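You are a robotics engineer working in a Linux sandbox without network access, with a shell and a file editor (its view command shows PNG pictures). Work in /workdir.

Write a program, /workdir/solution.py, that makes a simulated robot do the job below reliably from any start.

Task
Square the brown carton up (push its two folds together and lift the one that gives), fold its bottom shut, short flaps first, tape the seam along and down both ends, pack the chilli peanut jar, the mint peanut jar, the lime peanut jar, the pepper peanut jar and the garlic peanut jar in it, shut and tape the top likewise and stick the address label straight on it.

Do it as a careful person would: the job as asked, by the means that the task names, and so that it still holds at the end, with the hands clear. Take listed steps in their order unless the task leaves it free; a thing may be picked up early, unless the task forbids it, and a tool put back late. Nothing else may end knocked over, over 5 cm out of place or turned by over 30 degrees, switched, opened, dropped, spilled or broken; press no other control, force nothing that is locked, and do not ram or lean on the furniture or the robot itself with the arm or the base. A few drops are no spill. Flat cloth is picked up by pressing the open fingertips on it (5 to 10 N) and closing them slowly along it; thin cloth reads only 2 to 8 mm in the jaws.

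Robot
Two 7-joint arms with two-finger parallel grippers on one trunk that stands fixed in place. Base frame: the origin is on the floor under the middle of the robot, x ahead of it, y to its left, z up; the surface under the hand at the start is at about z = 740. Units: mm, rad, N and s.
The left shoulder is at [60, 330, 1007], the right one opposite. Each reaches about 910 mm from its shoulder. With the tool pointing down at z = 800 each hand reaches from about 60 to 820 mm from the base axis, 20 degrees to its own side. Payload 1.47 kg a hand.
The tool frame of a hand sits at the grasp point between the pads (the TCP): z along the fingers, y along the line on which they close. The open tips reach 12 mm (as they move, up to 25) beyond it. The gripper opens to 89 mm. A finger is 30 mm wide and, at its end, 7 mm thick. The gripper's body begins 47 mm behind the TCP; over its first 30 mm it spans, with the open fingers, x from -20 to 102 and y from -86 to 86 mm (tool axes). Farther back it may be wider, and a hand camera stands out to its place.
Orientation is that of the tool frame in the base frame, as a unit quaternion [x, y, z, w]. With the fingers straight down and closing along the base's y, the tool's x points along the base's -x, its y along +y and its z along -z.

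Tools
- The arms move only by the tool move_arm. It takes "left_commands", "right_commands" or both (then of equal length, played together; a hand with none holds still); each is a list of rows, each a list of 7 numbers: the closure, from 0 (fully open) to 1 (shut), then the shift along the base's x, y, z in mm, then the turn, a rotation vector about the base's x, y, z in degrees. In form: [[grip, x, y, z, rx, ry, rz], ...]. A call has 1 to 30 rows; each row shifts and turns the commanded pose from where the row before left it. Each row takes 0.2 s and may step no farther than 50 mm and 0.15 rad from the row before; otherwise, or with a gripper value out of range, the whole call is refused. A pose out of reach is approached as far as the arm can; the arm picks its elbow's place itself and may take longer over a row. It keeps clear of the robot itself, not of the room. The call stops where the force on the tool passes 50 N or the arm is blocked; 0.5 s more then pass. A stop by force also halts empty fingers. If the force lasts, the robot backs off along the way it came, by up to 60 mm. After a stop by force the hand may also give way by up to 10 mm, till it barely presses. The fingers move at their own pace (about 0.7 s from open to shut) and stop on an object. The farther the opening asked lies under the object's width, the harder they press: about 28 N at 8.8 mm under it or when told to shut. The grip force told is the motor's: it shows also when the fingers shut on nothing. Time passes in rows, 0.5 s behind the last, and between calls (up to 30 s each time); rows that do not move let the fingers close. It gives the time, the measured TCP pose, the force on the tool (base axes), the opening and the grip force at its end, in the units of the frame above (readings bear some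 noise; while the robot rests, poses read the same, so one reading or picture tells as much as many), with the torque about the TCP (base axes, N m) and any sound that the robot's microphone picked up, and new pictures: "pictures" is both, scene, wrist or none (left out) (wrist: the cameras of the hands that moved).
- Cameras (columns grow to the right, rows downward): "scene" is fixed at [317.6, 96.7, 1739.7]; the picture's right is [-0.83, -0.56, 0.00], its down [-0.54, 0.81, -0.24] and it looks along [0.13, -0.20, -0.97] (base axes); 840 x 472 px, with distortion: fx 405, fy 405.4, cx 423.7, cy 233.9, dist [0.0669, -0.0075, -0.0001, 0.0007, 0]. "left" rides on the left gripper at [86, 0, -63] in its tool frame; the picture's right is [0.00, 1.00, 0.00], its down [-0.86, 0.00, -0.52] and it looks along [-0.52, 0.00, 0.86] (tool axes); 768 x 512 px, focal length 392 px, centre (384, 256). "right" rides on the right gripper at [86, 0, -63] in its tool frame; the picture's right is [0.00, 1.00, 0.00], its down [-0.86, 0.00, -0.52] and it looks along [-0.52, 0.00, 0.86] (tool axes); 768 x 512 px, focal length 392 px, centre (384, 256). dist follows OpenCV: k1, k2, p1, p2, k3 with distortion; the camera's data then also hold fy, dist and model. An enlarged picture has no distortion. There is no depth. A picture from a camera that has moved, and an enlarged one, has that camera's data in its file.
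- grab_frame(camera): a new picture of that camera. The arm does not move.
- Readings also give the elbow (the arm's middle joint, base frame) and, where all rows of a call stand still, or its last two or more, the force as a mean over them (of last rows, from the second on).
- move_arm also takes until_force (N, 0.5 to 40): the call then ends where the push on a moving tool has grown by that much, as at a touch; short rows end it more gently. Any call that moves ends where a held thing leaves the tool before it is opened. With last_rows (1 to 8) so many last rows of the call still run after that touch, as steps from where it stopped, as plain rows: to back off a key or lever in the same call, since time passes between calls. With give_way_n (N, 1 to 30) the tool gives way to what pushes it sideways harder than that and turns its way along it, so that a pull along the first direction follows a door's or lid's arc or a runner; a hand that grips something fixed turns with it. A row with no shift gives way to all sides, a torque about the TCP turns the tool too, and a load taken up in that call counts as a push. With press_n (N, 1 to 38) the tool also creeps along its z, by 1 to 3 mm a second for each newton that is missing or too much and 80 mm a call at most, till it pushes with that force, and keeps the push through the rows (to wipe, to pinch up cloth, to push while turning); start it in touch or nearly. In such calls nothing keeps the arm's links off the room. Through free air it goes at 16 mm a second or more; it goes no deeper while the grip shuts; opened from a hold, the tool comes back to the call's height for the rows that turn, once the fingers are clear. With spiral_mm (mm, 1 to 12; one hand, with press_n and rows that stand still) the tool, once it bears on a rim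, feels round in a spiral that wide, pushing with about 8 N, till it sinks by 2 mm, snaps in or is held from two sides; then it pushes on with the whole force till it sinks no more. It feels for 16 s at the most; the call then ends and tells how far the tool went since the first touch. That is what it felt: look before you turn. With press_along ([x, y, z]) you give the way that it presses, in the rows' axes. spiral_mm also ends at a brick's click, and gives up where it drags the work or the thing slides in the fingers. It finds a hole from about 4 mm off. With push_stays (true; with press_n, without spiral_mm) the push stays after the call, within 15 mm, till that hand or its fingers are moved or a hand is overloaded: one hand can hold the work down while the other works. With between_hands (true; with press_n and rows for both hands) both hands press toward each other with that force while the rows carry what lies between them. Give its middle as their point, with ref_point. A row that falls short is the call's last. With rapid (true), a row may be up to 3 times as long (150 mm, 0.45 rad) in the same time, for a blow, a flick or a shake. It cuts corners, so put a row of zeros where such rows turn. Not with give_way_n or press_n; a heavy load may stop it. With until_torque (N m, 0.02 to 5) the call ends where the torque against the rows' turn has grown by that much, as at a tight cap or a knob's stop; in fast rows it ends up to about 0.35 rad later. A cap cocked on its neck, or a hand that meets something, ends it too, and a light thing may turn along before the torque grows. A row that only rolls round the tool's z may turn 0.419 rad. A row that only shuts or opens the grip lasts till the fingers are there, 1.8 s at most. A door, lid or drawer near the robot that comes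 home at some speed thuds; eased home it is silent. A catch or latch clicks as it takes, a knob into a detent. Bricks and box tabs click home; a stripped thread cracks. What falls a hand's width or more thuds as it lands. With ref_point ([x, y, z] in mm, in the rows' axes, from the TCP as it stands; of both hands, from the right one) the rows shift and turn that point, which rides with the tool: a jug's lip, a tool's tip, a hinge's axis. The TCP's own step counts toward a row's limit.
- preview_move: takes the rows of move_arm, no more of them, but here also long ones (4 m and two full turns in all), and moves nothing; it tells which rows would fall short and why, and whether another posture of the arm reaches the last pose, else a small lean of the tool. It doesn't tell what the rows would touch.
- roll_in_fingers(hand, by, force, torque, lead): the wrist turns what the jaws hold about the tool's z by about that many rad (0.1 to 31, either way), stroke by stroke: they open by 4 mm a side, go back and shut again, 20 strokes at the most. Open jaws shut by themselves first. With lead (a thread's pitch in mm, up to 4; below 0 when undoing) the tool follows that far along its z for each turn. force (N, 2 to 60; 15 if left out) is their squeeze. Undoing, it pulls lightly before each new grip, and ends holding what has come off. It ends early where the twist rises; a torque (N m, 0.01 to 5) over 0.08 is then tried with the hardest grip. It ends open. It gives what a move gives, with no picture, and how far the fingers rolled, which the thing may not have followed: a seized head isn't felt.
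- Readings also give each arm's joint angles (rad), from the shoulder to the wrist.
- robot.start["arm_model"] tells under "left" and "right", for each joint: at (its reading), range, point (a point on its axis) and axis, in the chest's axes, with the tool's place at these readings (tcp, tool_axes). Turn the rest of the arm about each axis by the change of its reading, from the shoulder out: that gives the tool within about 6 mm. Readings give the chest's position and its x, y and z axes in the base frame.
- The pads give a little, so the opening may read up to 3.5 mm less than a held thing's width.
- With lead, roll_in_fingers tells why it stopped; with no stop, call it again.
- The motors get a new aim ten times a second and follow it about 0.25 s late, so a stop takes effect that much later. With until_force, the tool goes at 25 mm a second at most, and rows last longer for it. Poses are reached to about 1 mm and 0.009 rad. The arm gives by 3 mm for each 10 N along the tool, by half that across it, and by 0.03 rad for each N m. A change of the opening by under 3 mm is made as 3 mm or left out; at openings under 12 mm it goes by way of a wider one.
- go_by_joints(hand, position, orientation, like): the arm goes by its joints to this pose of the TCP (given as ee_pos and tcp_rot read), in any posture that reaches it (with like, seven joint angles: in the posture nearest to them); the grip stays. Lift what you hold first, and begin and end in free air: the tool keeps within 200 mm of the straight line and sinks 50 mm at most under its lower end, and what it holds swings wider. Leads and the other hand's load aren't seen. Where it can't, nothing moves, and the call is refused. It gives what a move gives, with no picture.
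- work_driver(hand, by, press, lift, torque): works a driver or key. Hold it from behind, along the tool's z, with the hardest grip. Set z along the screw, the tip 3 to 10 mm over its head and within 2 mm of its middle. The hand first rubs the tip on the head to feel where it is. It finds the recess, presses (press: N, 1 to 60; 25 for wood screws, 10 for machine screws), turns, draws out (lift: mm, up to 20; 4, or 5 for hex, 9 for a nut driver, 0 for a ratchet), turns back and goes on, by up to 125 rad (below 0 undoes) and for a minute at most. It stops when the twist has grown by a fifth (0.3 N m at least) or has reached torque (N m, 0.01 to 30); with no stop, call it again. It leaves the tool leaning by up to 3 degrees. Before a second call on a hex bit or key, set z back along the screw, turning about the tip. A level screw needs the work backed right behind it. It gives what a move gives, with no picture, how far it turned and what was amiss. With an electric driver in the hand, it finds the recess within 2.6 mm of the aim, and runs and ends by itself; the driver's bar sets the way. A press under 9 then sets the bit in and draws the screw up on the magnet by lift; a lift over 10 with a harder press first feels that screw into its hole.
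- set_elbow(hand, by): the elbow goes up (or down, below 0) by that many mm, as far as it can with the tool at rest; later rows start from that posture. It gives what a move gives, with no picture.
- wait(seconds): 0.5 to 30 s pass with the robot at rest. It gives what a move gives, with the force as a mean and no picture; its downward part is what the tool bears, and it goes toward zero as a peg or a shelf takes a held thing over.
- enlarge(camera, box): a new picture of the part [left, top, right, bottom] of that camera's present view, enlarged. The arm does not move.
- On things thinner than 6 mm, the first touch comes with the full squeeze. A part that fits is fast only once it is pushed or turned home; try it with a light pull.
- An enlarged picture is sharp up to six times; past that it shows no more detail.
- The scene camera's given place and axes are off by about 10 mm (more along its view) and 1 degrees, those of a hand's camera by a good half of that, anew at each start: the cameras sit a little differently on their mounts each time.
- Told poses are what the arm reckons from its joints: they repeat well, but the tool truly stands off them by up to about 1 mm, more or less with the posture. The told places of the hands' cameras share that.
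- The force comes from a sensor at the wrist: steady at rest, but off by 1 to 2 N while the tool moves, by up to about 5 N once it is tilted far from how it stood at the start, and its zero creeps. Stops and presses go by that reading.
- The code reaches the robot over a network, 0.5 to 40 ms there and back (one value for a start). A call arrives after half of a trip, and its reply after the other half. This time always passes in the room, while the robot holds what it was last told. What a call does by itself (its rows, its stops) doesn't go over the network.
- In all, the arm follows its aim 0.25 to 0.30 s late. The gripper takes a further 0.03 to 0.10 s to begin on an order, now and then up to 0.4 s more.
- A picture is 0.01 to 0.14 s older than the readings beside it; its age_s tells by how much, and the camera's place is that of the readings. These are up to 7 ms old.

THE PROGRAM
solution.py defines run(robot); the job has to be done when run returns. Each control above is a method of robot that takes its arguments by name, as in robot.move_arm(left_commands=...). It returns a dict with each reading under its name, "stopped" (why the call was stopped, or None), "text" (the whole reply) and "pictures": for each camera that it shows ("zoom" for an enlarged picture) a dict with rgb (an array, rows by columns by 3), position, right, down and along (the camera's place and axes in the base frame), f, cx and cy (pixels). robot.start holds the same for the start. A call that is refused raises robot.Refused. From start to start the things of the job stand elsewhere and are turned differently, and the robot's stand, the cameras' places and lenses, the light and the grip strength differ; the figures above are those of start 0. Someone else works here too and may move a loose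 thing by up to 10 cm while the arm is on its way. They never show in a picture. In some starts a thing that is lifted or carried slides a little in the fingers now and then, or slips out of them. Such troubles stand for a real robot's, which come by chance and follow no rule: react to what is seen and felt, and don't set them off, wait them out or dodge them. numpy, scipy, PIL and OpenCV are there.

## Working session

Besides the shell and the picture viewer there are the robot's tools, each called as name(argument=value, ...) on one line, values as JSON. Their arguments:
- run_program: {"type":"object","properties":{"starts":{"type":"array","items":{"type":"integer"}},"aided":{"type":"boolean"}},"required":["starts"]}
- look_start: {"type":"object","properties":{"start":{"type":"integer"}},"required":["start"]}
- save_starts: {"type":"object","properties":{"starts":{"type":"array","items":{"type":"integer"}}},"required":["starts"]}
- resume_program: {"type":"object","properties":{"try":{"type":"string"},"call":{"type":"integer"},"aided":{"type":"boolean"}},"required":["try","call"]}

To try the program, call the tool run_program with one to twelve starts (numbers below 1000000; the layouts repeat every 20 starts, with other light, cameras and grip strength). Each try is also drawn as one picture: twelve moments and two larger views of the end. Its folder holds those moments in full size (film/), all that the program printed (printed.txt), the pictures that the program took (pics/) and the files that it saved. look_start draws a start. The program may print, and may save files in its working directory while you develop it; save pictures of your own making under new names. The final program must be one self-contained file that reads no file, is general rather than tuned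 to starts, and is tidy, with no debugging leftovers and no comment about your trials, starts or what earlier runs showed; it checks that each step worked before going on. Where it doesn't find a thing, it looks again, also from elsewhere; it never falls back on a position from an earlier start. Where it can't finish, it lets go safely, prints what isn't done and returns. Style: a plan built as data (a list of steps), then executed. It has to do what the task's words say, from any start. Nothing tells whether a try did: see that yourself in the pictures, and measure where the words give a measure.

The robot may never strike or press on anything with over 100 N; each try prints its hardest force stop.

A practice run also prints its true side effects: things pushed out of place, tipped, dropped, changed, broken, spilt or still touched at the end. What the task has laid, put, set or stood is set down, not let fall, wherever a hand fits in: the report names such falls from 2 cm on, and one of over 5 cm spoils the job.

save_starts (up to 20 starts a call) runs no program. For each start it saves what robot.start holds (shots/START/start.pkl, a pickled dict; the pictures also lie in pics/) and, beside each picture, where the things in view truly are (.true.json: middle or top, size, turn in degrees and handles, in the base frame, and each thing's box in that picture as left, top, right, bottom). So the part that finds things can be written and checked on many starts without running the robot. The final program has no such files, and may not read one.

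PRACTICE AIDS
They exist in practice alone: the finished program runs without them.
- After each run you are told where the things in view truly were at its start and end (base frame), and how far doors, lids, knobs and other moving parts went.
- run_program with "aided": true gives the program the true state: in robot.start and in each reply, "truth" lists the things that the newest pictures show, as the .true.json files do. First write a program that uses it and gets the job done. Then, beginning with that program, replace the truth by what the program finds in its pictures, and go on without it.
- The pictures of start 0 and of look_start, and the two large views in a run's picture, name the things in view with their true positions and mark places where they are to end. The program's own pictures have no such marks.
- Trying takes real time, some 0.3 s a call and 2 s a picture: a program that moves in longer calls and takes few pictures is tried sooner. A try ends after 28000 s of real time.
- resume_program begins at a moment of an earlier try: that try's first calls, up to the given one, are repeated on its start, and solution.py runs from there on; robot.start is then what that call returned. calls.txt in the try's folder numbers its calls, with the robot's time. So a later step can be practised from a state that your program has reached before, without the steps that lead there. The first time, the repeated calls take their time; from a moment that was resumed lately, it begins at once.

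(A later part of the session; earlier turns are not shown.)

```bash
cd /workdir; ls; ls my; wc -l my/p*.py; cat my/p2_a.py
```

```text
my
pics
runs
shots
solution.py
start0
a.png
b.png
base.py
cam.py
col.py
cols.py
dev.py
dev2.py
ed.py
fake.py
final.py
flaps.py
gfit.py
gun.py
kin.py
last.sh
lids.py
mk.sh
mont.py
opt.py
p0_core.py
p1_eyes.py
p2_a.py
p2_b.py
p2_c.py
p2_d.py
p3_plan.py
pics.py
plan.py
res.sh
res2.sh
seat.py
seq.py
slots.py
st.py
sv.py
t1.py
t10.py
t11.py
t12.py
t13.py
t14.py
t15.py
t16.py
t17.py
t18.py
t19.py
t2.py
t20.py
t3.py
t4.py
t5.py
t6.py
t7.py
t8.py
t9.py
top.sh
topple.py
trk.py
true_see.py
v1.py
v2.py
vis.py
why.sh
  303 my/p0_core.py
  262 my/p1_eyes.py
  337 my/p2_a.py
  191 my/p2_b.py
  204 my/p2_c.py
  122 my/p2_d.py
   76 my/p3_plan.py
    9 my/pics.py
   26 my/plan.py
 1530 total
# ---------------------------------------------------------------- the carton

TABLE, BOARD = 740.0, 750.0
TABLE_EDGE, SIDE_WALL = 295.0, 495.0
JAR_RADIUS, LID_RADIUS, JAR_HEIGHT = 26.0, 23.3, 76.0
LONG, SHORT = 117.0, 96.5      # from the carton's middle to the hinges of its short and long flaps
FLAP = 97.0
BOTTOM_UP, UPRIGHT = TABLE + 193.5, TABLE + 98.0   # height of the upper hinges
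FOLD_A, FOLD_C = 115.0, -305.0  # the outer folds of the flat carton, from the middle of its lower long wall
WORK = Frame((510, -148, 0), -42)   # where both hands and the tape gun can get at the carton
PACK = Frame((435, -140, 0), -70)   # where the left hand reaches both it and the jars

POSTURES = {
    'left looking': (0.15, -0.4, 0.3, 2.08, 0.12, 1.45, -2.55),
    'right looking': (0.4, -0.25, 0.1, 1.92, 0.02, 1.56, -2.55),
    'lift fold': (0.54, 0.27, 0.2, 1.77, -0.21, 1.21, 0.49),
    'push fold': (0.17, -0.19, -0.3, 2.35, -0.4, 0.91, 1.13),
    'left at flap': (0.2, 0.3, 0.7, 1.6, 0.2, 1.2, -1.5),
    'right at flap': (0.05, 0.0, 0.1, 1.9, 0.08, 1.2, -0.7),
    'right folding': (0.04, 0.17, 0.12, 1.8, 0.08, 1.1, 2.4),
    'left at end': (0.7, -0.28, 0.3, 2.4, -1.4, 0.6, -0.5),
    'left at lying end': (0.4, 0.0, 0.5, 2.4, -2.3, 0.5, 0.0),
    'right at lying end': (-0.3, 0.3, 0.0, 2.1, 0.6, 1.2, -1.3),
    'right at end': (-0.3, 0.75, 0.11, 1.43, 0.8, 1.53, -1.58),
    'over jars': (0.15, -0.1, 0.45, 1.92, 0.05, 1.3, 0.05),
    'with label': (0.55, 0.45, 0.2, 2.2, 0.8, -0.75, 1.2),
    'at feeder': (0.4, 0.45, 0.0, 1.55, 0.4, 0.9, 2.0),
    'over label': (0.2, 0.05, 0.05, 1.9, 0.0, 1.2, 0.95),
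    'over gun': (-0.3, -0.3, -0.25, 2.45, 0.2, 0.65, 2.4),
}

FLAT_CARTON = Shape('flat carton', [('brown', box((-146, 146), (-306, 114), (1, 8)))], 20)
GUN_ROLL = (130, 27)     # the middle of the tape roll, from the gun's handle
GUN = Shape('tape gun', [('red', box((-57.5, 69), (-10, 10), (-13, 13.5))), ('red', drum(*GUN_ROLL, 37, (26,)))], 14)
LABEL = Shape('address label', [('white', box((-57.5, 57.5), (-46, 46), (0,)))], 12)
LIDS = {name: Disc(name + ' jar', colour, LID_RADIUS, JAR_HEIGHT) for name, colour in
        dict(chilli='red', mint='green', lime='yellow', pepper='grey', garlic='purple').items()}
SURVEY = [  # for each hand: its place, its turn about the vertical and its lean
    (((390, 160, 1080), 5, 0), ((400, -150, 1080), -5, 8)),
    (((480, 180, 1060), 15, 25), ((520, -260, 1040), -15, -5)),
    (((560, 60, 1060), 50, 5), ((560, -380, 1060), -45, 22)),
    (((620, 130, 1040), 95, 28), ((600, -330, 1050), -70, 0)),
    (((620, 110, 1060), 140, 5), ((620, -400, 1060), -120, 22)),
]


def standing(carton, top):
    """The squared carton, from the table up to a height over its upper hinges."""
    return Shape('carton', [('brown', box((-LONG - 2, LONG + 2), (-SHORT - 2, SHORT + 2), (TABLE - carton.origin[2], top), 5))], 20)


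def survey(job):
    """Looks over the table from several sides, which calibrates the cameras, and finds the things."""
    arms, shots = job.arms, []
    stations = [{h: Pose(V(*p), rz(yaw) @ ry(lean) @ DOWN, JAWS) for h, (p, yaw, lean) in zip(HANDS, pair)} for pair in SURVEY]
    for h in HANDS:
        arms.swing(h, stations[0][h], POSTURES[h + ' looking'])
    for poses in stations:
        arms.go(**{h: [pose] for h, pose in poses.items()}, rest=2, pictures='wrist')
        shots.append(arms.reply['pictures'])
    views = {}
    for h in HANDS:
        pictures = [shot[h] for shot in shots]
        job.mounts[h] = calibrate(pictures, Pose(arms.place(h), arms.axes(h), JAWS))
        job.casts[h] = colour_cast(pictures)
        views[h] = [View(p, job.mounts[h], job.casts[h]) for p in pictures]

    def spot(shape, hand, middle, reach, swing):
        frame, fit = shape.locate(views[hand][:4], Frame(middle, 0), reach, swing)
        return frame if fit > shape.least_fit else job.find(shape, Frame(middle, 0), hand, reach=reach, swing=swing)

    job.carton = spot(FLAT_CARTON, 'right', (480, -140, TABLE), 100, 40)
    job.gun = spot(GUN, 'right', (410, -540, TABLE + 29), 90, 30)
    job.label = spot(LABEL, 'left', (690, 100, TABLE + 75), 80, 40)
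    job.jars = {name: spot(lid, 'left', (460, 130, BOARD), 160, 0) for name, lid in LIDS.items()}


def jars_moved(job):
    """Notes where the jars stand that are in view. Returns whether one of them is not where it was."""
    views, before = job.look('left'), dict(job.jars)
    for name, foot in before.items():
        seen, fit = LIDS[name].locate(views, foot, 110, 0)
        if fit > Disc.least_fit:
            job.jars[name] = seen
    return any(np.linalg.norm(job.jars[name].origin - foot.origin) > 7 for name, foot in before.items())


def gaps_to_jars(job, points, but=None):
    """How near the points come to each standing jar."""
    offsets = [points - foot.origin for name, foot in job.jars.items() if name != but]
    return [np.maximum(np.hypot(d[:, 0], d[:, 1]) - JAR_RADIUS, d[:, 2] - JAR_HEIGHT).min() for d in offsets]


def free_lane(job, flat, left):
    """How far from the middle of the folds to work, so that the left hand clears the jars and the right one the tape roll."""
    x, y, _ = flat.local(job.gun.point(*GUN_ROLL, 0))

    def merit(lane):
        gaps = gaps_to_jars(job, hand_outline(left.shifted(lane * flat.R[:, 0])))
        return min(*gaps, np.hypot(x - lane, y - FOLD_C + 41) - 66, 10) - 0.01 * abs(lane)

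    return max(range(-30, 31, 5), key=merit)


def open_carton(job):
    """Pushes the two folds together, lifts the one that gives and bends the tube past square, so that it stays open."""
    arms, flat, lane = job.arms, job.carton, 0

    def pusher(y, z, lean, edge=-15):
        return flat.hand((lane, y, z), rx(lean - 90) @ ACROSS, part=(edge, 0, tips(0)))

    def lifter(y, z, lean=12):
        return flat.hand((lane, y, z), rx(lean) @ AHEAD, part=(0, 6.5, tips(0)))

    def fold_c(angle):
        return FOLD_C + min(135, 220 * (1 - cos(angle)))

    def push(angle, squeeze):
        return pusher(fold_c(angle) - 1 + squeeze, np.interp(angle, [20, 40, 60, 90], [0.5, 4, 7, 14]),
                      np.interp(angle, [35, 60, 90], [72, 88, 120]))

    def lift(angle, squeeze):
        arm = 230 - squeeze
        return lifter(fold_c(angle) + 193 + arm * cos(angle), 3 + arm * sin(angle) - np.interp(angle, [0, 50, 70], [9, 7, 8]),
                      np.interp(angle, [50, 90], [12, 2]))

    def top(angle, dz):
        return pusher(fold_c(90) + 135 + 230 * cos(angle), 5 + 230 * sin(angle) + dz, 122, 15)

    def beside_folds(*heights):
        return dict(left=[lifter(FOLD_A + 5, z + 0.5, 15) for z in heights], right=[pusher(FOLD_C - 12, z, 72) for z in heights])

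    def over_folds(frame):
        nonlocal flat
        job.carton = flat = frame
        return beside_folds(105)

    def back_out(angle, trouble):
        back = range(angle, 0, -10)
        arms.go(left=[lift(a, along) for a in back], right=[push(a, 0) for a in back], step=10)
        arms.go(**beside_folds(12, 105), step=15)
        raise Missed(trouble)

    arms.go(left=[arms.aim['left'].opened(0)], right=[arms.aim['right'].opened(0)])
    arms.swing('left', lifter(FOLD_A + 14, 220), POSTURES['lift fold'])
    arms.swing('right', pusher(FOLD_C - 14, 220, 72), POSTURES['push fold'])
    job.carton = flat = job.close_in(FLAT_CARTON, flat, over_folds)
    jars_moved(job)
    lane = free_lane(job, flat, lifter(FOLD_A + 5, 2, 15))
    print('   lane', lane, np.round(gaps_to_jars(job, hand_outline(lifter(FOLD_A + 5, 2, 15))), 1))  #dev
    arms.go(**beside_folds(105, 45), step=20)
    arms.tare(*HANDS)
    if arms.go(**beside_folds(2), step=5, until_force=6):
        back_out(0, 'something is in the way of the fingers')
    along = 7
    for _ in range(4):
        arms.go(left=[lift(2, along)], right=[push(2, along)], step=4, rest=2)
        missing = 18 - arms.force('left') @ flat.R[:, 1]
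        show(arms, 'squeeze %.1f' % along, K=flat)
        if abs(missing) < 2:
            break
        along += np.clip(0.5 * missing, -4, 4)
    if missing > 6 and not DRY:
        back_out(0, 'the folds are not between the fingers')
    squeeze = along
    for angle in range(10, 91, 10):
        squeeze = np.interp(angle, [10, 40], [squeeze, 3])
        arms.go(left=[lift(angle - 5, along), lift(angle, along)], right=[push(angle - 5, squeeze), push(angle, squeeze)],
                step=10, rest=1)
        show(arms, 'lift %d' % angle, K=flat)
        felt = arms.force('left') @ flat.R @ V(0, cos(angle), sin(angle))
        if (angle <= 30 and felt < 2 or angle >= 40 and np.linalg.norm(arms.force('right')) > 20) and not DRY:
            back_out(angle, 'the fold does not rise')
        along += 0.5 * (np.interp(angle, [10, 30, 50, 70], [10, 5, 5, 6]) - felt)
    show(arms, 'along %.1f' % along, K=flat)

    aside = arms.aim['right'].shifted(flat.R @ V(0, -25, 15))
    arms.move('right', aside, aside.shifted(flat.R @ V(0, -25, 245)), top(90, 25), top(90, 12))
    arms.tare('right')
    if not arms.move('right', top(90, -12), step=4, until_force=3) and not DRY:
        raise Failed('the carton did not rise')
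    dz = arms.place('right')[2] - top(90, 0).p[2] - 3
    if DRY: dz = -3  #dev
    arms.move('right', top(90, dz), rest=1)
    aside = arms.aim['left'].shifted(flat.R @ V(0, 30, 15))
    arms.move('left', aside, aside.shifted(flat.R @ V(0, 60, 0)))
    for angle in (100, 110, 120, 127, 115, 100, 91):
        arms.move('right', top(angle, dz), step=10, rest=1)
        dz += 0.25 * (arms.force('right')[2] - 5)
    job.carton = flat.shifted(0, fold_c(90) + 95, LONG + 1)


Clasp = namedtuple('Clasp', 'droop left right')    # how far the hands point down, and where their cameras face


def clasp(hand, middle, roll, half, style):
    """A shut fingertip against one of two opposite walls; the walls face along the frame's y."""
    s, R = 1 if hand == 'left' else -1, getattr(style, hand)
    return middle.hand((0, s * half, 0), ry(roll) @ rx(s * (style.droop - 90)) @ R, part=(0, s * 6.5 * -R[1, 1], tips(0)))


def both_clasp(stations, half, style):
    return {h: [clasp(h, middle, roll, half, style) for middle, roll in stations] for h in HANDS}


def squeeze_walls(arms, middle, roll, half, style, force=7):
    """Closes both hands on two walls; returns the half distance at which they press with the force given."""
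    arms.tare(*HANDS)
    for _ in range(6):
        arms.go(**both_clasp([(middle, roll)], half, style), step=4, rest=2)
        missing = force - (arms.force('left') - arms.force('right')) @ middle.R[:, 1] / 2
        show(arms, 'half %.1f' % half, K=middle)
        if abs(missing) < 1.2 or DRY:
            return half
        half -= np.clip(0.5 * missing, -3, 3)
    raise Failed('the carton is not between the hands')


def move_clasped(arms, middle, there, roll, turn, height, half, style):
    """Clasps the carton, lifts its middle to a height, rolls it by the turn on its way, sets it down and lets go."""
    pressing = squeeze_walls(arms, middle, roll, half - 3, style)
    start, end = middle.at_height(height), there.at_height(height)
    way = [(start.toward(end, t), roll + turn * t) for t in (0, 0.5, 1)] + [(there.shifted(0, 0, 15), roll + turn)]
    arms.holds = dict.fromkeys(HANDS, 'carton')
    arms.go(**both_clasp(way, pressing, style), step=15, turn=4.5)
    arms.holds = dict.fromkeys(HANDS)
    arms.go(**both_clasp([(there, roll + turn)], pressing, style), step=5, rest=1)
    show(arms, 'down', K=there)
    arms.go(**both_clasp([(there, roll + turn)], half + 7, style), step=5)


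def stand_carton(job):
    """Takes the lying tube between both hands, lays it straight ahead and stands it with its bottom flaps up."""
    arms, middle, style = job.arms, job.carton, Clasp(35, AHEAD, AHEAD)
    lying, upright = Frame((490, -175, middle.origin[2]), -3), Frame((490, -170, TABLE + 148), -18)
    arms.move('left', clasp('left', middle.shifted(0, 0, 60), 15, 130, style), clasp('left', middle, 15, 110, style))
    arms.move('left', clasp('left', middle, 15, SHORT + 2, style), step=4)
    above = arms.aim['right'].shifted(30 * UP)
    arms.move('right', above, above.shifted(middle.R @ V(0, -200, 0)),
              clasp('right', middle.shifted(0, 0, 100), 15, 140, style), clasp('right', middle, 15, 112, style))
    move_clasped(arms, middle, lying, 15, 0, TABLE + 135, SHORT, style)
    arms.go(**both_clasp([(lying, -40)], SHORT + 7, style))
    move_clasped(arms, lying, upright, -40, 90, TABLE + 198, SHORT, style)
    arms.go(**both_clasp([(upright, 50)], 120, style), step=8)
    arms.go(**both_clasp([(upright.shifted(0, 0, 40), 10), (upright.shifted(0, 0, 190), -10)], 150, style))
    job.carton = upright.at_height(BOTTOM_UP)


def carry_carton(job, place):
    """Pinches both short flaps, which squares the carton, and takes it to the place given."""
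    arms, shape = job.arms, standing(job.carton, FLAP)
    goal = place.at_height(job.carton.origin[2])

    def pinch(*stations):
        return {h: [frame.hand((u, 0, height), R, opening, part=(0, 0, 0)) for frame, height, opening in stations]
                for h, u, R in (('left', -LONG, rx(-22) @ ACROSS), ('right', LONG, rx(8) @ rz(180) @ ACROSS))}

    for h, (pose,) in pinch((job.carton, 190, 0)).items():
        arms.swing(h, pose, POSTURES[h + ' at flap'])
    for _ in range(3):
        carton = job.close_in(shape, job.carton, lambda frame: pinch((frame, 170, 56)))
        arms.go(**pinch((carton, 130, 56), (carton, 76, 56)), step=20)
        arms.go(**pinch((carton, 76, 0)))
        show(arms, 'pinched', K=carton)
        if all(arms.opening(h) > 1.5 for h in HANDS) or DRY:
            arms.go(**pinch(*[(carton.toward(goal, t), 82, 0) for t in np.linspace(0, 1, 5)], (goal, 76, 0)), step=10, turn=3, rest=1)
            carton = goal
        show(arms, 'drawn', K=goal)
        arms.go(**pinch((carton, 76, 30)))
        arms.go(**pinch((carton, 130, 30), (carton, 170, 56)), rest=1)
        job.carton = job.find(shape, carton, *HANDS)
        if np.linalg.norm(job.carton.origin - goal.origin) < 14 and abs(job.carton.yaw - goal.yaw) < 6:
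            return
    raise Failed('the carton is not at its place')


def on_flap(carton, hinge, inward, R, angle, radius, gap=0, shift=(0, 0, 0), opening=0):
    """The fingertips' end face on a flap that is folded in by the angle given, its middle that far from the hinge."""
    inward = V(*inward)
    along, normal = inward * sin(angle) + UP * cos(angle), UP * sin(angle) - inward * cos(angle)
    corner = min((R @ V(i * 15, j * 6.5, 0) for i in (1, -1) for j in (1, -1)), key=lambda p: p @ (normal - 0.05 * inward))
    face = unit(np.cross(np.cross(along, normal), R[:, 2]))
    face *= np.sign(face @ (inward + UP))
    p = V(*hinge) + along * (radius + corner @ (face - along)) + normal * (2 + gap - corner @ normal) + V(*shift)
    return carton.hand(p, R, opening)


HOLD_U = -62


def fold_flaps(job):
    """Folds the short flaps, then the long ones. The left hand stays across the seam."""
    arms, carton = job.arms, job.carton

    def far_short(angle, gap=0, up=0, opening=0):
        R = rx(np.interp(angle, [52, 66, 85], [0, 14, 25])) @ ACROSS
        return on_flap(carton, (LONG, -14, 0), (-1, 0, 0), R, angle, 60, gap, (-0.76 * opening, 0, up), opening)

    def near_short(angle, gap=0, up=0):
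        return on_flap(carton, (-LONG, 4, 0), (1, 0, 0), rx(-16) @ ry(-27) @ ACROSS, angle, 62, gap, (0, 0, up))

    def left_long(angle, gap=0, up=0, slide=0):
        R = rx(-35 * (1 - slide)) @ ry(-15 * slide) @ ACROSS
        return on_flap(carton, (HOLD_U - 10 * (1 - slide), SHORT, 3), (0, -1, 0), R, angle, 64, gap, (0, -32.5 * slide, up))

    def right_long(angle, gap=0, up=0):
        return on_flap(carton, (45, -SHORT, 3), (0, 1, 0), rx(25) @ ry(10) @ ACROSS, angle, 66, gap, (0, 0, up))

    arms.swing('right', far_short(0, 18, 100), POSTURES['right folding'])
    arms.go(left=[near_short(0, 18, 65)], right=[far_short(0, 18, 65)])
    arms.go(left=[near_short(0, 15)], right=[far_short(0, 15)], step=20)
    arms.tare(*HANDS)
    for angles in (range(5, 46, 5), range(50, 91, 5)):
        arms.go(left=[near_short(a) for a in angles], right=[far_short(a) for a in angles], step=8, turn=4, rest=1)
        show(arms, 'short', K=carton)
    arms.go(left=[near_short(96)], right=[far_short(90, 2)] + [far_short(90, 3, 0, w) for w in range(12, 73, 10)]
            + [far_short(90, -3, 0, 72)], rest=1)
    show(arms, 'spread', K=carton)

    here = arms.aim['left']
    arms.move('left', here.shifted(carton.R @ V(-25, 10, 50)), here.shifted(carton.R @ V(-25, 40, 115)),
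              left_long(0, 20, 60), left_long(0, 12))
    arms.move('left', *[left_long(a) for a in range(10, 81, 10)], step=8, rest=1)
    show(arms, 'left long', K=carton)
    here = arms.aim['right']
    arms.go(left=[left_long(80), left_long(80), left_long(90, -7)],
            right=[here.shifted(carton.R @ V(0, -20, 45)), here.shifted(carton.R @ V(0, -50, 130)),
                   right_long(0, 25, 60), right_long(0, 12)])
    arms.move('right', *[right_long(a) for a in range(10, 91, 10)], step=8, rest=1)
    show(arms, 'right long', K=carton)
    arms.go(left=[left_long(90, 1, slide=t) for t in (0, 0.25, 0.5, 0.75, 1)] + [left_long(90, -7, slide=1)],
            right=[right_long(90, -5)], turn=5, rest=2)
    arms.press('left', -UP, 18)
    show(arms, 'held', K=carton)
    arms.move('right', right_long(90, 30), right_long(90, 30).shifted(carton.R @ V(30, -110, 110)))
    show(arms, 'right off', K=carton)
```

```bash
cd /workdir; cat my/p0_core.py
```

```text
import re
from collections import namedtuple
from contextlib import suppress
from itertools import combinations, product

import cv2
import numpy as np
from scipy.ndimage import map_coordinates
from scipy.optimize import least_squares, minimize
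from scipy.spatial.transform import Rotation

# ---------------------------------------------------------------- geometry

HANDS = ('left', 'right')
JAWS = 89.0


def V(*a):
    return np.array(a, float)


def unit(a):
    return np.asarray(a, float) / np.linalg.norm(a)


def sin(a):
    return np.sin(np.radians(a))


def cos(a):
    return np.cos(np.radians(a))


def rx(a):
    return Rotation.from_euler('x', a, degrees=True).as_matrix()


def ry(a):
    return Rotation.from_euler('y', a, degrees=True).as_matrix()


def rz(a):
    return Rotation.from_euler('z', a, degrees=True).as_matrix()


def wrap(a, period=360):
    return (a + period / 2) % period - period / 2


def turn_between(A, B):
    return Rotation.from_matrix(B @ A.T).as_rotvec()


def tips(opening):
    """How far the fingertips reach beyond the TCP."""
    return 12 + 12.5 * np.sqrt(max(0, 1 - (opening / JAWS) ** 2))


def hand_outline(pose):
    """Points on the fingers, the gripper's body and its camera."""
    y, z = pose.opening / 2, tips(pose.opening)
    boxes = [((-25, 25), (-52, 52), (-130, -47)), ((75, 110), (-20, 20), (-100, -58)), ((-55, -28), (-20, 20), (-120, -82))]
    for s in (1, -1):
        boxes.append(((-15, 15), (s * y, s * (y + 12)), (z - 45, z)))
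        boxes += [((-12, 12), (s * y, s * (y + out)), (-70, front)) for out, front in ((18, -20), (31, -34), (45, -48))]
    points = [point for spans in boxes for point in product(*[np.linspace(a, b, 5) for a, b in spans])]
    return pose.p + points @ pose.R.T


UP = V(0, 0, 1)
DOWN = np.diag([-1.0, 1.0, -1.0])    # fingers down, camera toward -x
ACROSS = rz(90) @ DOWN               # fingers down, camera toward -y
AHEAD = rz(180) @ DOWN               # fingers down, camera toward +x


class Pose(namedtuple('Pose', 'p R opening')):
    """A hand's place, orientation and opening."""

    def shifted(self, d):
        return self._replace(p=self.p + d)

    def opened(self, opening):
        return self._replace(opening=opening)

    def toward(self, other, t):
        R = Rotation.from_rotvec(turn_between(self.R, other.R) * t).as_matrix() @ self.R
        return Pose(self.p + (other.p - self.p) * t, R, self.opening + (other.opening - self.opening) * t)


class Frame:
    """A level frame: its origin and its yaw (degrees) in the base frame."""

    def __init__(self, origin, yaw):
        self.origin, self.yaw, self.R = V(*origin), yaw, rz(yaw)

    def point(self, *p):
        return self.origin + self.R @ V(*p)

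    def local(self, p):
        return (np.asarray(p) - self.origin) @ self.R

    def shifted(self, *d):
        return Frame(self.point(*d), self.yaw)

    def at_height(self, z):
        return Frame((*self.origin[:2], z), self.yaw)

    def toward(self, other, t):
        return Frame(self.origin + (other.origin - self.origin) * t, self.yaw + (other.yaw - self.yaw) * t)

    def hand(self, p, R, opening=0, part=None):
        """The pose that puts a part of the tool (the middle of the fingertips, if none is named) at p."""
        part = (0, 0, tips(opening)) if part is None else part
        return Pose(self.point(*p) - self.R @ R @ V(*part), self.R @ R, opening)


# ---------------------------------------------------------------- moving

class Failed(Exception):
    """A step could not be finished."""


class OutOfReach(Failed):
    """A hand could only go part of the way."""


class Unseen(Failed):
    """A thing is not near where it was."""


class Missed(Failed):
    """The fingers have not got a thing, or have lost it; the step may be tried again."""


class Arms:
    """Keeps the commanded poses and turns lists of poses into rows."""

    def __init__(self, robot):
        self.robot, self.reply = robot, robot.start
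        self.aim = {h: Pose(self.place(h), self.axes(h), self.opening(h)) for h in HANDS}
        self.zero = {h: np.zeros(3) for h in HANDS}
        self.holds = {h: None for h in HANDS}
        self.heard = ''

    def place(self, hand):
        return V(*self.reply[hand + '_ee_pos'])

    def axes(self, hand):
        return Rotation.from_quat(self.reply[hand + '_tcp_rot']).as_matrix()

    def opening(self, hand):
        return self.reply[hand + '_grip_width']

    def force(self, hand):
        return V(*self.reply.get(hand + '_mean force', self.reply[hand + '_contact_force'])) - self.zero[hand]

    def take(self, reply):
        self.reply = reply
        self.heard += ' ' + (reply.get('heard') or '')

    def adopt(self, *hands):
        """Takes the measured poses as the commanded ones."""
        for h in hands:
            self.aim[h] = Pose(self.place(h), self.axes(h), self.aim[h].opening)

    def tare(self, *hands):
        """Zeroes the force and the tracking error of hands that stand free."""
        self.take(self.robot.wait(seconds=0.5))
        self.adopt(*hands)
        for h in hands:
            self.zero[h] = self.zero[h] + self.force(h)

    def spell_out(self, ways, step, turn):
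        """The hands' ways as equally long lists of poses, one for each row."""
        track = {h: [self.aim[h]] for h in ways}
        for k in range(max(map(len, ways.values()))):
            legs = {h: (track[h][-1], way[min(k, len(way) - 1)]) for h, way in ways.items()}
            rows = max(max(np.linalg.norm(b.p - a.p) / step, np.degrees(np.linalg.norm(turn_between(a.R, b.R))) / turn)
                       for a, b in legs.values())
            rows = max(1, int(np.ceil(rows)))
            for h, (a, b) in legs.items():
                track[h] += [a.toward(b, (i + 1) / rows) for i in range(rows)]
        return {h: poses[1:] for h, poses in track.items()}

    def rows(self, hand, poses):
        return [[float(x) for x in (np.clip(1 - b.opening / JAWS, 0, 1), *(b.p - a.p), *np.degrees(turn_between(a.R, b.R)))]
                for a, b in zip([self.aim[hand]] + poses, poses)]

    def go(self, left=None, right=None, step=45, turn=8, rest=0, **options):
        """Moves through lists of poses. Returns True if a touch that was asked for ended the move."""
        ways = {h: list(way) + [way[-1]] * rest for h, way in zip(HANDS, (left, right)) if way}
        track = self.spell_out(ways, step, turn) if ways else {}
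        while any(track.values()):
            before = dict(self.aim)
            self.take(self.robot.move_arm(**{h + '_commands': self.rows(h, t[:30]) for h, t in track.items()}, **options))
            stopped = self.reply['stopped'] or ''
            row = re.search(r'row (\d+)', stopped)
            done = int(row.group(1)) if row else 30
            for h, poses in track.items():
                self.aim[h] = poses[:done][-1]
            if not stopped and 'out of reach' not in self.reply['text']:
                track = {h: poses[30:] for h, poses in track.items()}
                continue
            self.adopt(*HANDS)
            if 'as much as was asked' in stopped:
                idle = {h: [before[h]] for h in HANDS if h not in track}
                if any(np.linalg.norm(way[0].p - self.aim[h].p) > 2 for h, way in idle.items()):
                    self.go(**idle, step=4)
                return True
            if 'held thing left' not in stopped:
                raise Failed(stopped) if stopped else OutOfReach('a pose is out of reach')
            hand = 'left' if 'left hand' in stopped else 'right'
            self.check_hold(hand)
            track = self.spell_out({h: track[h][done - 1:] if h in track else [before[h]] for h in HANDS}, step, turn)
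        return False

    def check_hold(self, hand):
        """Called when something is felt to leave a hand; that only matters if the hand was meant to hold it."""
        lost, self.holds[hand] = self.holds[hand], None
        if lost:
            raise Missed('the %s has slipped out of the fingers' % lost)

    def move(self, hand, *poses, **options):
        return self.go(**{hand: poses}, **options)

    def shift(self, hand, d, **options):
        return self.move(hand, self.aim[hand].shifted(d), **options)

    def rise(self, hand, z):
        if self.aim[hand].p[2] < z:
            self.shift(hand, (z - self.aim[hand].p[2]) * UP, step=30)

    def set_jaws(self, hand, opening):
        self.move(hand, self.aim[hand].opened(opening))

    def grasp(self, hand, name, width, opening=0):
        """Closes the fingers on a thing; if they do not stop at its width, opens them and draws back."""
        before = self.aim[hand]
        self.set_jaws(hand, opening)
        if abs(self.opening(hand) - width) > 2.2 and not DRY:
            self.move(hand, before)
            self.shift(hand, 90 * UP, step=20)
            raise Missed('the %s is not between the fingers' % name)
        self.holds[hand] = name

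    def release(self, hand, opening):
        self.holds[hand] = None
        self.set_jaws(hand, opening)

    def pose_at(self, hand, angles):
        """Where the joint angles put the hand."""
        start = self.robot.start
        model, chest = start['arm_model'][hand], np.array(start['chest axes']).T
        p, R = V(*model['tcp']), np.array(model['tool_axes']).T
        turns = Rotation.from_rotvec(np.array(model['axis']) * (angles - model['at'])[:, None]).as_matrix()
        for point, turn in zip(model['point'][::-1], turns[::-1]):
            p, R = point + turn @ (p - point), turn @ R
        return Pose(start['chest position'] + chest @ p, chest @ R, self.aim[hand].opening)

    def angles_for(self, hand, pose, posture):
        """The joint angles that give the pose, with the upper arm turned as in the posture given."""
        def miss(angles):
            there = self.pose_at(hand, angles)
            return np.r_[(there.p - pose.p) / 300, turn_between(pose.R, there.R),
                         (angles - posture) * (0.002, 0.002, 0.03, 0.002, 0.002, 0.002, 0.002)]

        return least_squares(miss, posture, bounds=np.array(self.robot.start['arm_model'][hand]['range']).T).x

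    def swing(self, hand, pose, posture, halvings=2):
        """Goes by the joints, through free air, into a posture like the one given; if refused, in two halves."""
        like = self.angles_for(hand, pose, posture)
        try:
            self.take(self.robot.go_by_joints(hand=hand, position=pose.p.tolist(), like=like.tolist(),
                                              orientation=Rotation.from_matrix(pose.R).as_quat().tolist()))
        except self.robot.Refused as refusal:
            print('   refused', refusal, np.round(like, 2).tolist())  #dev
            if not halvings:
                raise Failed(str(refusal)) from None
            between = (like + self.reply[hand + '_joint angles']) / 2
            midway = self.pose_at(hand, between)._replace(p=(self.place(hand) + pose.p) / 2)
            self.swing(hand, midway, between, halvings - 1)
            self.swing(hand, pose, like, halvings - 1)
            return
        self.adopt(hand)
        if self.reply['stopped']:
            if 'held thing left' in self.reply['stopped']:
                self.check_hold(hand)
            raise Failed(self.reply['stopped'])

    def press(self, hand, way, force, tries=4):
        """Corrects the commanded pose along a direction until the hand pushes that way with the force given."""
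        for _ in range(tries):
            missing = force + self.force(hand) @ way
            if abs(missing) < 0.15 * force:
                return
            self.shift(hand, way * np.clip(missing * 0.4, -6, 6), step=4, rest=2)

    def bear_down(self, hand, most, force):
        """Lowers a hand, by so many mm at most, until it touches, and presses there."""
        self.tare(hand)
        if not self.shift(hand, -most * UP, step=3, until_force=3) and not DRY:
            raise Failed('the %s hand meets nothing' % hand)
        self.press(hand, -UP, force)
```

```bash
cd /workdir; cat my/p2_b.py; cat my/p3_plan.py
```

```text
# ---------------------------------------------------------------- the tape gun
# The gun's own axes, from its handle: x toward the head, y toward the roll, z up as it lies.

GUN_GRIP, GUN_LEAN = V(45, 0, 1), -33     # the TCP on the handle, and the hand's lean about the line on which it closes
GUN_HANDLE = 22.0                         # its width
TO_ROLLER, ROLLER_RADIUS = V(191.5, -33.5, 0), 12.0
ROLLER_END = Shape('roller', [('dark', drum(0, 0, ROLLER_RADIUS, (26,)) @ rx(90).T)], 6)
END_WALL, LID = 118.6, 5.0                # the outer faces, from the carton's middle and from its upper hinges
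FAR, TOP, NEAR = (1, 0), (0, 1), (-1, 0)  # the outward normals (u, z) of the three faces that take tape


def roller_at(carton, u, z, tilt, push=(0, 0), longer=0, lean=GUN_LEAN):
    """The pose that has the roller at u, z over the seam while the carton bears on it with the force given.

    With a positive tilt the gun's head points toward the far end.
    """
    gun = np.stack([V(sin(tilt), 0, -cos(tilt)), V(cos(tilt), 0, sin(tilt)), V(0, -1, 0)], 1)
    lever = gun @ (TO_ROLLER + V(longer, 0, 0))
    force, soft = V(push[0], 0, push[1]), unit(np.cross(lever, V(0, 1, 0)))
    give = 1.5 * (force @ soft) * soft + 0.55 * force
    return Pose(carton.point(*(V(u, 0, z) - give - lever)), carton.R @ gun @ ry(lean) @ DOWN, 0)


def over_gun(gun, up, opening):
    return gun.hand(GUN_GRIP + up * UP, ry(GUN_LEAN) @ DOWN, opening, part=(0, 0, 0))


def gun_way(carton):
    """The stations at which the gun is turned from lying to upright."""
    return [Pose(V(500, -450, 1130), rz(90) @ ry(11) @ rx(-30) @ ry(-37) @ DOWN, 0), roller_at(carton, 150, 60, -30)]


def take_gun(job):
    """Takes the gun by its handle and turns it upright over the carton."""
    arms = job.arms
    arms.swing('right', over_gun(job.gun, 200, 0), POSTURES['over gun'])
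    gun = job.gun = job.close_in(GUN, job.gun, lambda frame: dict(right=[over_gun(frame, 110, 54)]))
    job.gun_home = job.gun_home or gun
    arms.move('right', over_gun(gun, 80, 54), over_gun(gun, 15, 54), step=25)
    arms.move('right', over_gun(gun, 0, 54), step=5)
    arms.grasp('right', GUN.name, GUN_HANDLE)
    arms.move('right', over_gun(gun, 60, 0), step=8)
    show(arms, 'gun', ['right'])
    arms.move('right', over_gun(gun, 250, 0), *gun_way(job.carton), step=25, turn=5.5)


def find_seam(view, carton):
    """The carton's frame, set on the thin dark line between its long flaps."""
    grey = cv2.GaussianBlur(view.rgb.mean(2), (0, 0), 1.2)
    line = np.minimum(1 - grey / (cv2.morphologyEx(grey, cv2.MORPH_CLOSE, np.ones((15, 15))) + 1), 0.4)
    seam, darkness = view.trace(line, carton.shifted(0, 0, 3.5), 20)
    print('   seam', carton.local(seam.origin), seam.yaw - carton.yaw, round(darkness, 3))  #dev
    if darkness < 0.12:
        raise Failed('the long flaps do not meet in a seam')
    return seam.at_height(carton.origin[2])


class Roller:
    """Rolls the gun over the carton's faces, and corrects its aim by what it sees and feels."""

    def __init__(self, job):
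        self.job, self.arms, self.carton = job, job.arms, job.carton
        self.longer, self.lean, self.proud = 3.0, GUN_LEAN - 5.5, {FAR: -2.0, TOP: 0.0, NEAR: 0.0}

    def pose(self, face, at, force=0, gap=0, tilt=None):
        """The roller on a face, at a place u along the top or z down an end."""
        spot = V(at, LID) if face == TOP else V(face[0] * END_WALL, at)
        if tilt is None:
            tilt = {FAR: -37, TOP: np.interp(at, [-END_WALL, -80, 0], [28, 15, 0]), NEAR: 73}[face]
        middle = spot + (ROLLER_RADIUS + gap + self.proud[face]) * V(*face)
        return roller_at(self.carton, *middle, tilt, force * V(*face), self.longer, self.lean)

    def hop(self, *poses):
        self.arms.move('right', *poses, step=14, turn=5)
        self.arms.tare('right')

    def sight(self):
        """Shows the roller to the left camera, over the seam, and learns how the gun sits in the fingers."""
        u, gap = 5, 18
        aimed = self.carton.shifted(u, 0, LID + ROLLER_RADIUS + gap)
        self.hop(self.pose(TOP, 60, gap=40, tilt=-20), self.pose(TOP, u, gap=gap, tilt=-15))
        for _ in range(5):
            view, = self.job.look('left')
            seen, fit = ROLLER_END.locate([view], aimed, 36, 0)
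            eye, end = aimed.local(view.place), aimed.local(seen.point(0, -26, 0))
            _, v, z = eye + (end - eye) * eye[0] / (eye[0] - end[0]) + V(0, 26, 0)
            print('   roller', round(fit, 2), 'aside %.1f longer %.1f' % (v, -z))  #dev
            if DRY: return  #dev
            if fit < 0:
                break
            self.lean -= np.degrees(v / TO_ROLLER[0])
            self.longer -= z
            if fit > 0.5 and np.hypot(v, z) < 4.5:
                return
            self.hop(self.pose(TOP, u, gap=gap, tilt=-15))
        raise Failed('the roller is not to be seen over the seam')

    def press(self, face, at, force):
        """Rolls to a place, and returns once the roller presses there."""
        for _ in range(8):
            self.arms.move('right', self.pose(face, at, force), step=6, turn=3, rest=1)
            felt = (self.arms.force('right') @ self.carton.R)[::2] @ face
            print('[%d] at %.0f felt %.1f longer %.1f' % (self.arms.robot.n, at, felt, self.longer), V(*self.proud.values()), self.arms.force('right') @ self.carton.R, self.arms.opening('right'), 'left', self.arms.force('left') @ self.carton.R)  #dev
            if DRY: self.arms.heard += 'rip'; return  #dev
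            excess = np.clip((felt - force) * (1.2 if face == FAR else 0.5), -3.5, 4)
            if face == TOP:
                self.longer += excess
            else:
                self.proud[face] += excess
            if felt > 0.7 * force:
                return
        raise Failed('the roller does not meet the carton')

    def lay(self, face, *places, force=6.5):
        """Rolls from place to place. Returns whether tape was heard to unwind on each stretch, and not to break."""
        whole = True
        for at in places:
            self.arms.heard = ''
            self.press(face, at, force)
            whole &= 'rip' in self.arms.heard and 'snap' not in self.arms.heard
        return whole

    def cut(self, leg):
        """Tips the gun until its blade is heard to cut the tape at the near end."""
        self.arms.heard = ''
        for z in (-leg, -47):
            self.arms.move('right', self.pose(NEAR, z, 4, tilt=55), step=5, turn=2.5)
            for tilt in (47, 44, 41, 38):
                self.arms.move('right', self.pose(NEAR, z, 4, tilt=tilt), step=5, turn=2.5, rest=1)
                show(self.arms, f'cut {tilt}', ['right'], K=self.carton)
                if 'snap' in self.arms.heard or DRY:
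                    self.arms.move('right', self.pose(NEAR, z, gap=35, tilt=tilt), step=8)
                    return True
        self.arms.move('right', self.pose(NEAR, -leg, gap=35, tilt=45), step=8)
        return False


def brace(job):
    """Moves the left hand off the seam, and holds the carton down beside it."""
    arms, carton = job.arms, job.carton

    def finger(z):
        return carton.hand((-40, 66, z), rx(-42) @ ACROSS, part=(-15, 0, tips(0)))

    if np.linalg.norm(arms.aim['left'].p - finger(0).p) > 25:
        arms.move('left', arms.aim['left'].shifted(20 * UP), finger(25), finger(8), step=15)
        arms.tare('left')
        arms.move('left', finger(-5), step=4, rest=2)
    arms.press('left', -UP, 22)


def tape_seam(job, leg):
    """Runs one strip up the far end, along the seam and down the near end, and cuts it off."""
    job.arms.press('left', -UP, 22)
    job.carton = find_seam(*job.look('left'), job.carton)
    roller = Roller(job)
    pose, edge = roller.pose, END_WALL - 12
    for _ in range(3):
        roller.sight()
        roller.hop(pose(TOP, 60, gap=30, tilt=-20), pose(TOP, END_WALL + 26, gap=25, tilt=-30), pose(FAR, -leg - 6, gap=12))
        roller.press(FAR, -leg - 6, 6)
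        whole = roller.lay(FAR, -25, -3, force=6)
        roller.hop(pose(FAR, -3, gap=5), pose(FAR, LID + 22, tilt=-30), pose(TOP, edge, gap=8))
        roller.press(TOP, edge, 4.5)
        if not (whole & roller.lay(TOP, 80, 45)):
            continue
        brace(job)
        whole = roller.lay(TOP, 0, -45, -78, -edge)
        roller.hop(pose(TOP, -edge, gap=6), pose(TOP, -END_WALL - 18, gap=3, tilt=50), pose(NEAR, -4, gap=9))
        roller.press(NEAR, -4, 6.5)
        whole &= roller.lay(NEAR, -leg)
        whole &= roller.cut(leg)
        roller.hop(roller_at(job.carton, -170, 50, 25), roller_at(job.carton, 0, 60, 0))
        if whole:
            job.look('left')  #dev
            return
    raise Failed('the tape does not lie in one piece along the seam')


def put_gun_back(job):
    """Takes the left hand off the carton, and lays the gun where it was."""
    arms, gun, carton = job.arms, job.gun_home, job.carton
    here = arms.aim['left']
    arms.move('left', here.shifted(20 * UP), here.shifted(V(-60, 130, 130)))
    arms.move('right', *gun_way(carton)[::-1], over_gun(gun, 250, 0), over_gun(gun, 60, 0), step=25, turn=5.5)
    arms.move('right', over_gun(gun, 1, 0), step=8, rest=1)
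    show(arms, 'gun down', ['right'])
    arms.release('right', 54)
    arms.move('right', over_gun(gun, 40, 54), over_gun(gun, 110, 54), step=25, rest=1)
    job.gun, job.gun_home = job.find(GUN, gun, 'right'), None
    arms.move('right', over_gun(gun, 240, 0))
# ---------------------------------------------------------------- the plan

Step = namedtuple('Step', 'goal action arguments tries', defaults=((), 1))


def shut_and_tape(side, leg):
    """The steps that shut one side; the tape reaches down each end by the leg."""
    return [Step('square the carton for shutting its ' + side, carry_carton, (WORK,)),
            Step('fold its %s shut' % side, fold_flaps),
            Step('take the tape gun', take_gun, tries=3),
            Step('tape its ' + side, tape_seam, (leg,)),
            Step('put the tape gun back', put_gun_back)]


PLAN = [
    Step('find the things', survey),
    Step('open the flat carton', open_carton, tries=3),
    Step('stand it bottom up', stand_carton),
    *shut_and_tape('bottom', 50),
    Step('turn it over', turn_over),
    Step('draw it near the jars', carry_carton, (PACK,)),
    Step('make room for packing', clear_for_packing),
    *[Step('pack the %s peanut jar' % name, pack_jar, (name,), tries=4) for name in SLOTS],
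    *shut_and_tape('top', 38),
    Step('peel the address label off its feeder', take_label, tries=3),
    Step('stick it on the carton', stick_label),
    Step('rub it down', rub_label),
]


def perform(job, step):
    for left in range(step.tries, 0, -1):
        try:
            return step.action(job, *step.arguments)
        except Missed as trouble:
            if left == 1:
                raise
            print('Trying again: %s.' % trouble)


def let_go(job):
    """Sets down what the hands hold, opens them and lifts them clear."""
    arms = job.arms

    def set_down():
        if arms.holds['right'] == GUN.name:
            arms.rise('right', job.carton.origin[2] + 230)
            return put_gun_back(job)
        busy = [h for h in HANDS if arms.holds[h]]
        if busy:
            arms.go(**{h: [arms.aim[h].shifted((TABLE + 30 - arms.aim[h].p[2]) * UP)] for h in busy}, step=5, until_force=4)

    def open_fingers():
        for h in HANDS:
            arms.release(h, arms.opening(h) + 12)

    def lift():
        arms.go(**{h: [arms.aim[h].shifted(V(0, s * 15, 0)), arms.aim[h].shifted(V(0, s * 15, 120))]
                   for h, s in zip(HANDS, (1, -1))}, step=10, until_force=8)

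    for action in (set_down, open_fingers, lift):
        with suppress(Failed, job.robot.Refused):
            action()


def run(robot):
    job = Job(robot)
    for k, step in enumerate(PLAN):
        try:
            perform(job, step)
        except (Failed, robot.Refused) as trouble:
            print('Stopped: %s.' % trouble)
            let_go(job)
            print('Not done: %s.' % '; '.join(later.goal for later in PLAN[k:]))
            return
    print('The carton is packed, taped and labelled.')
```

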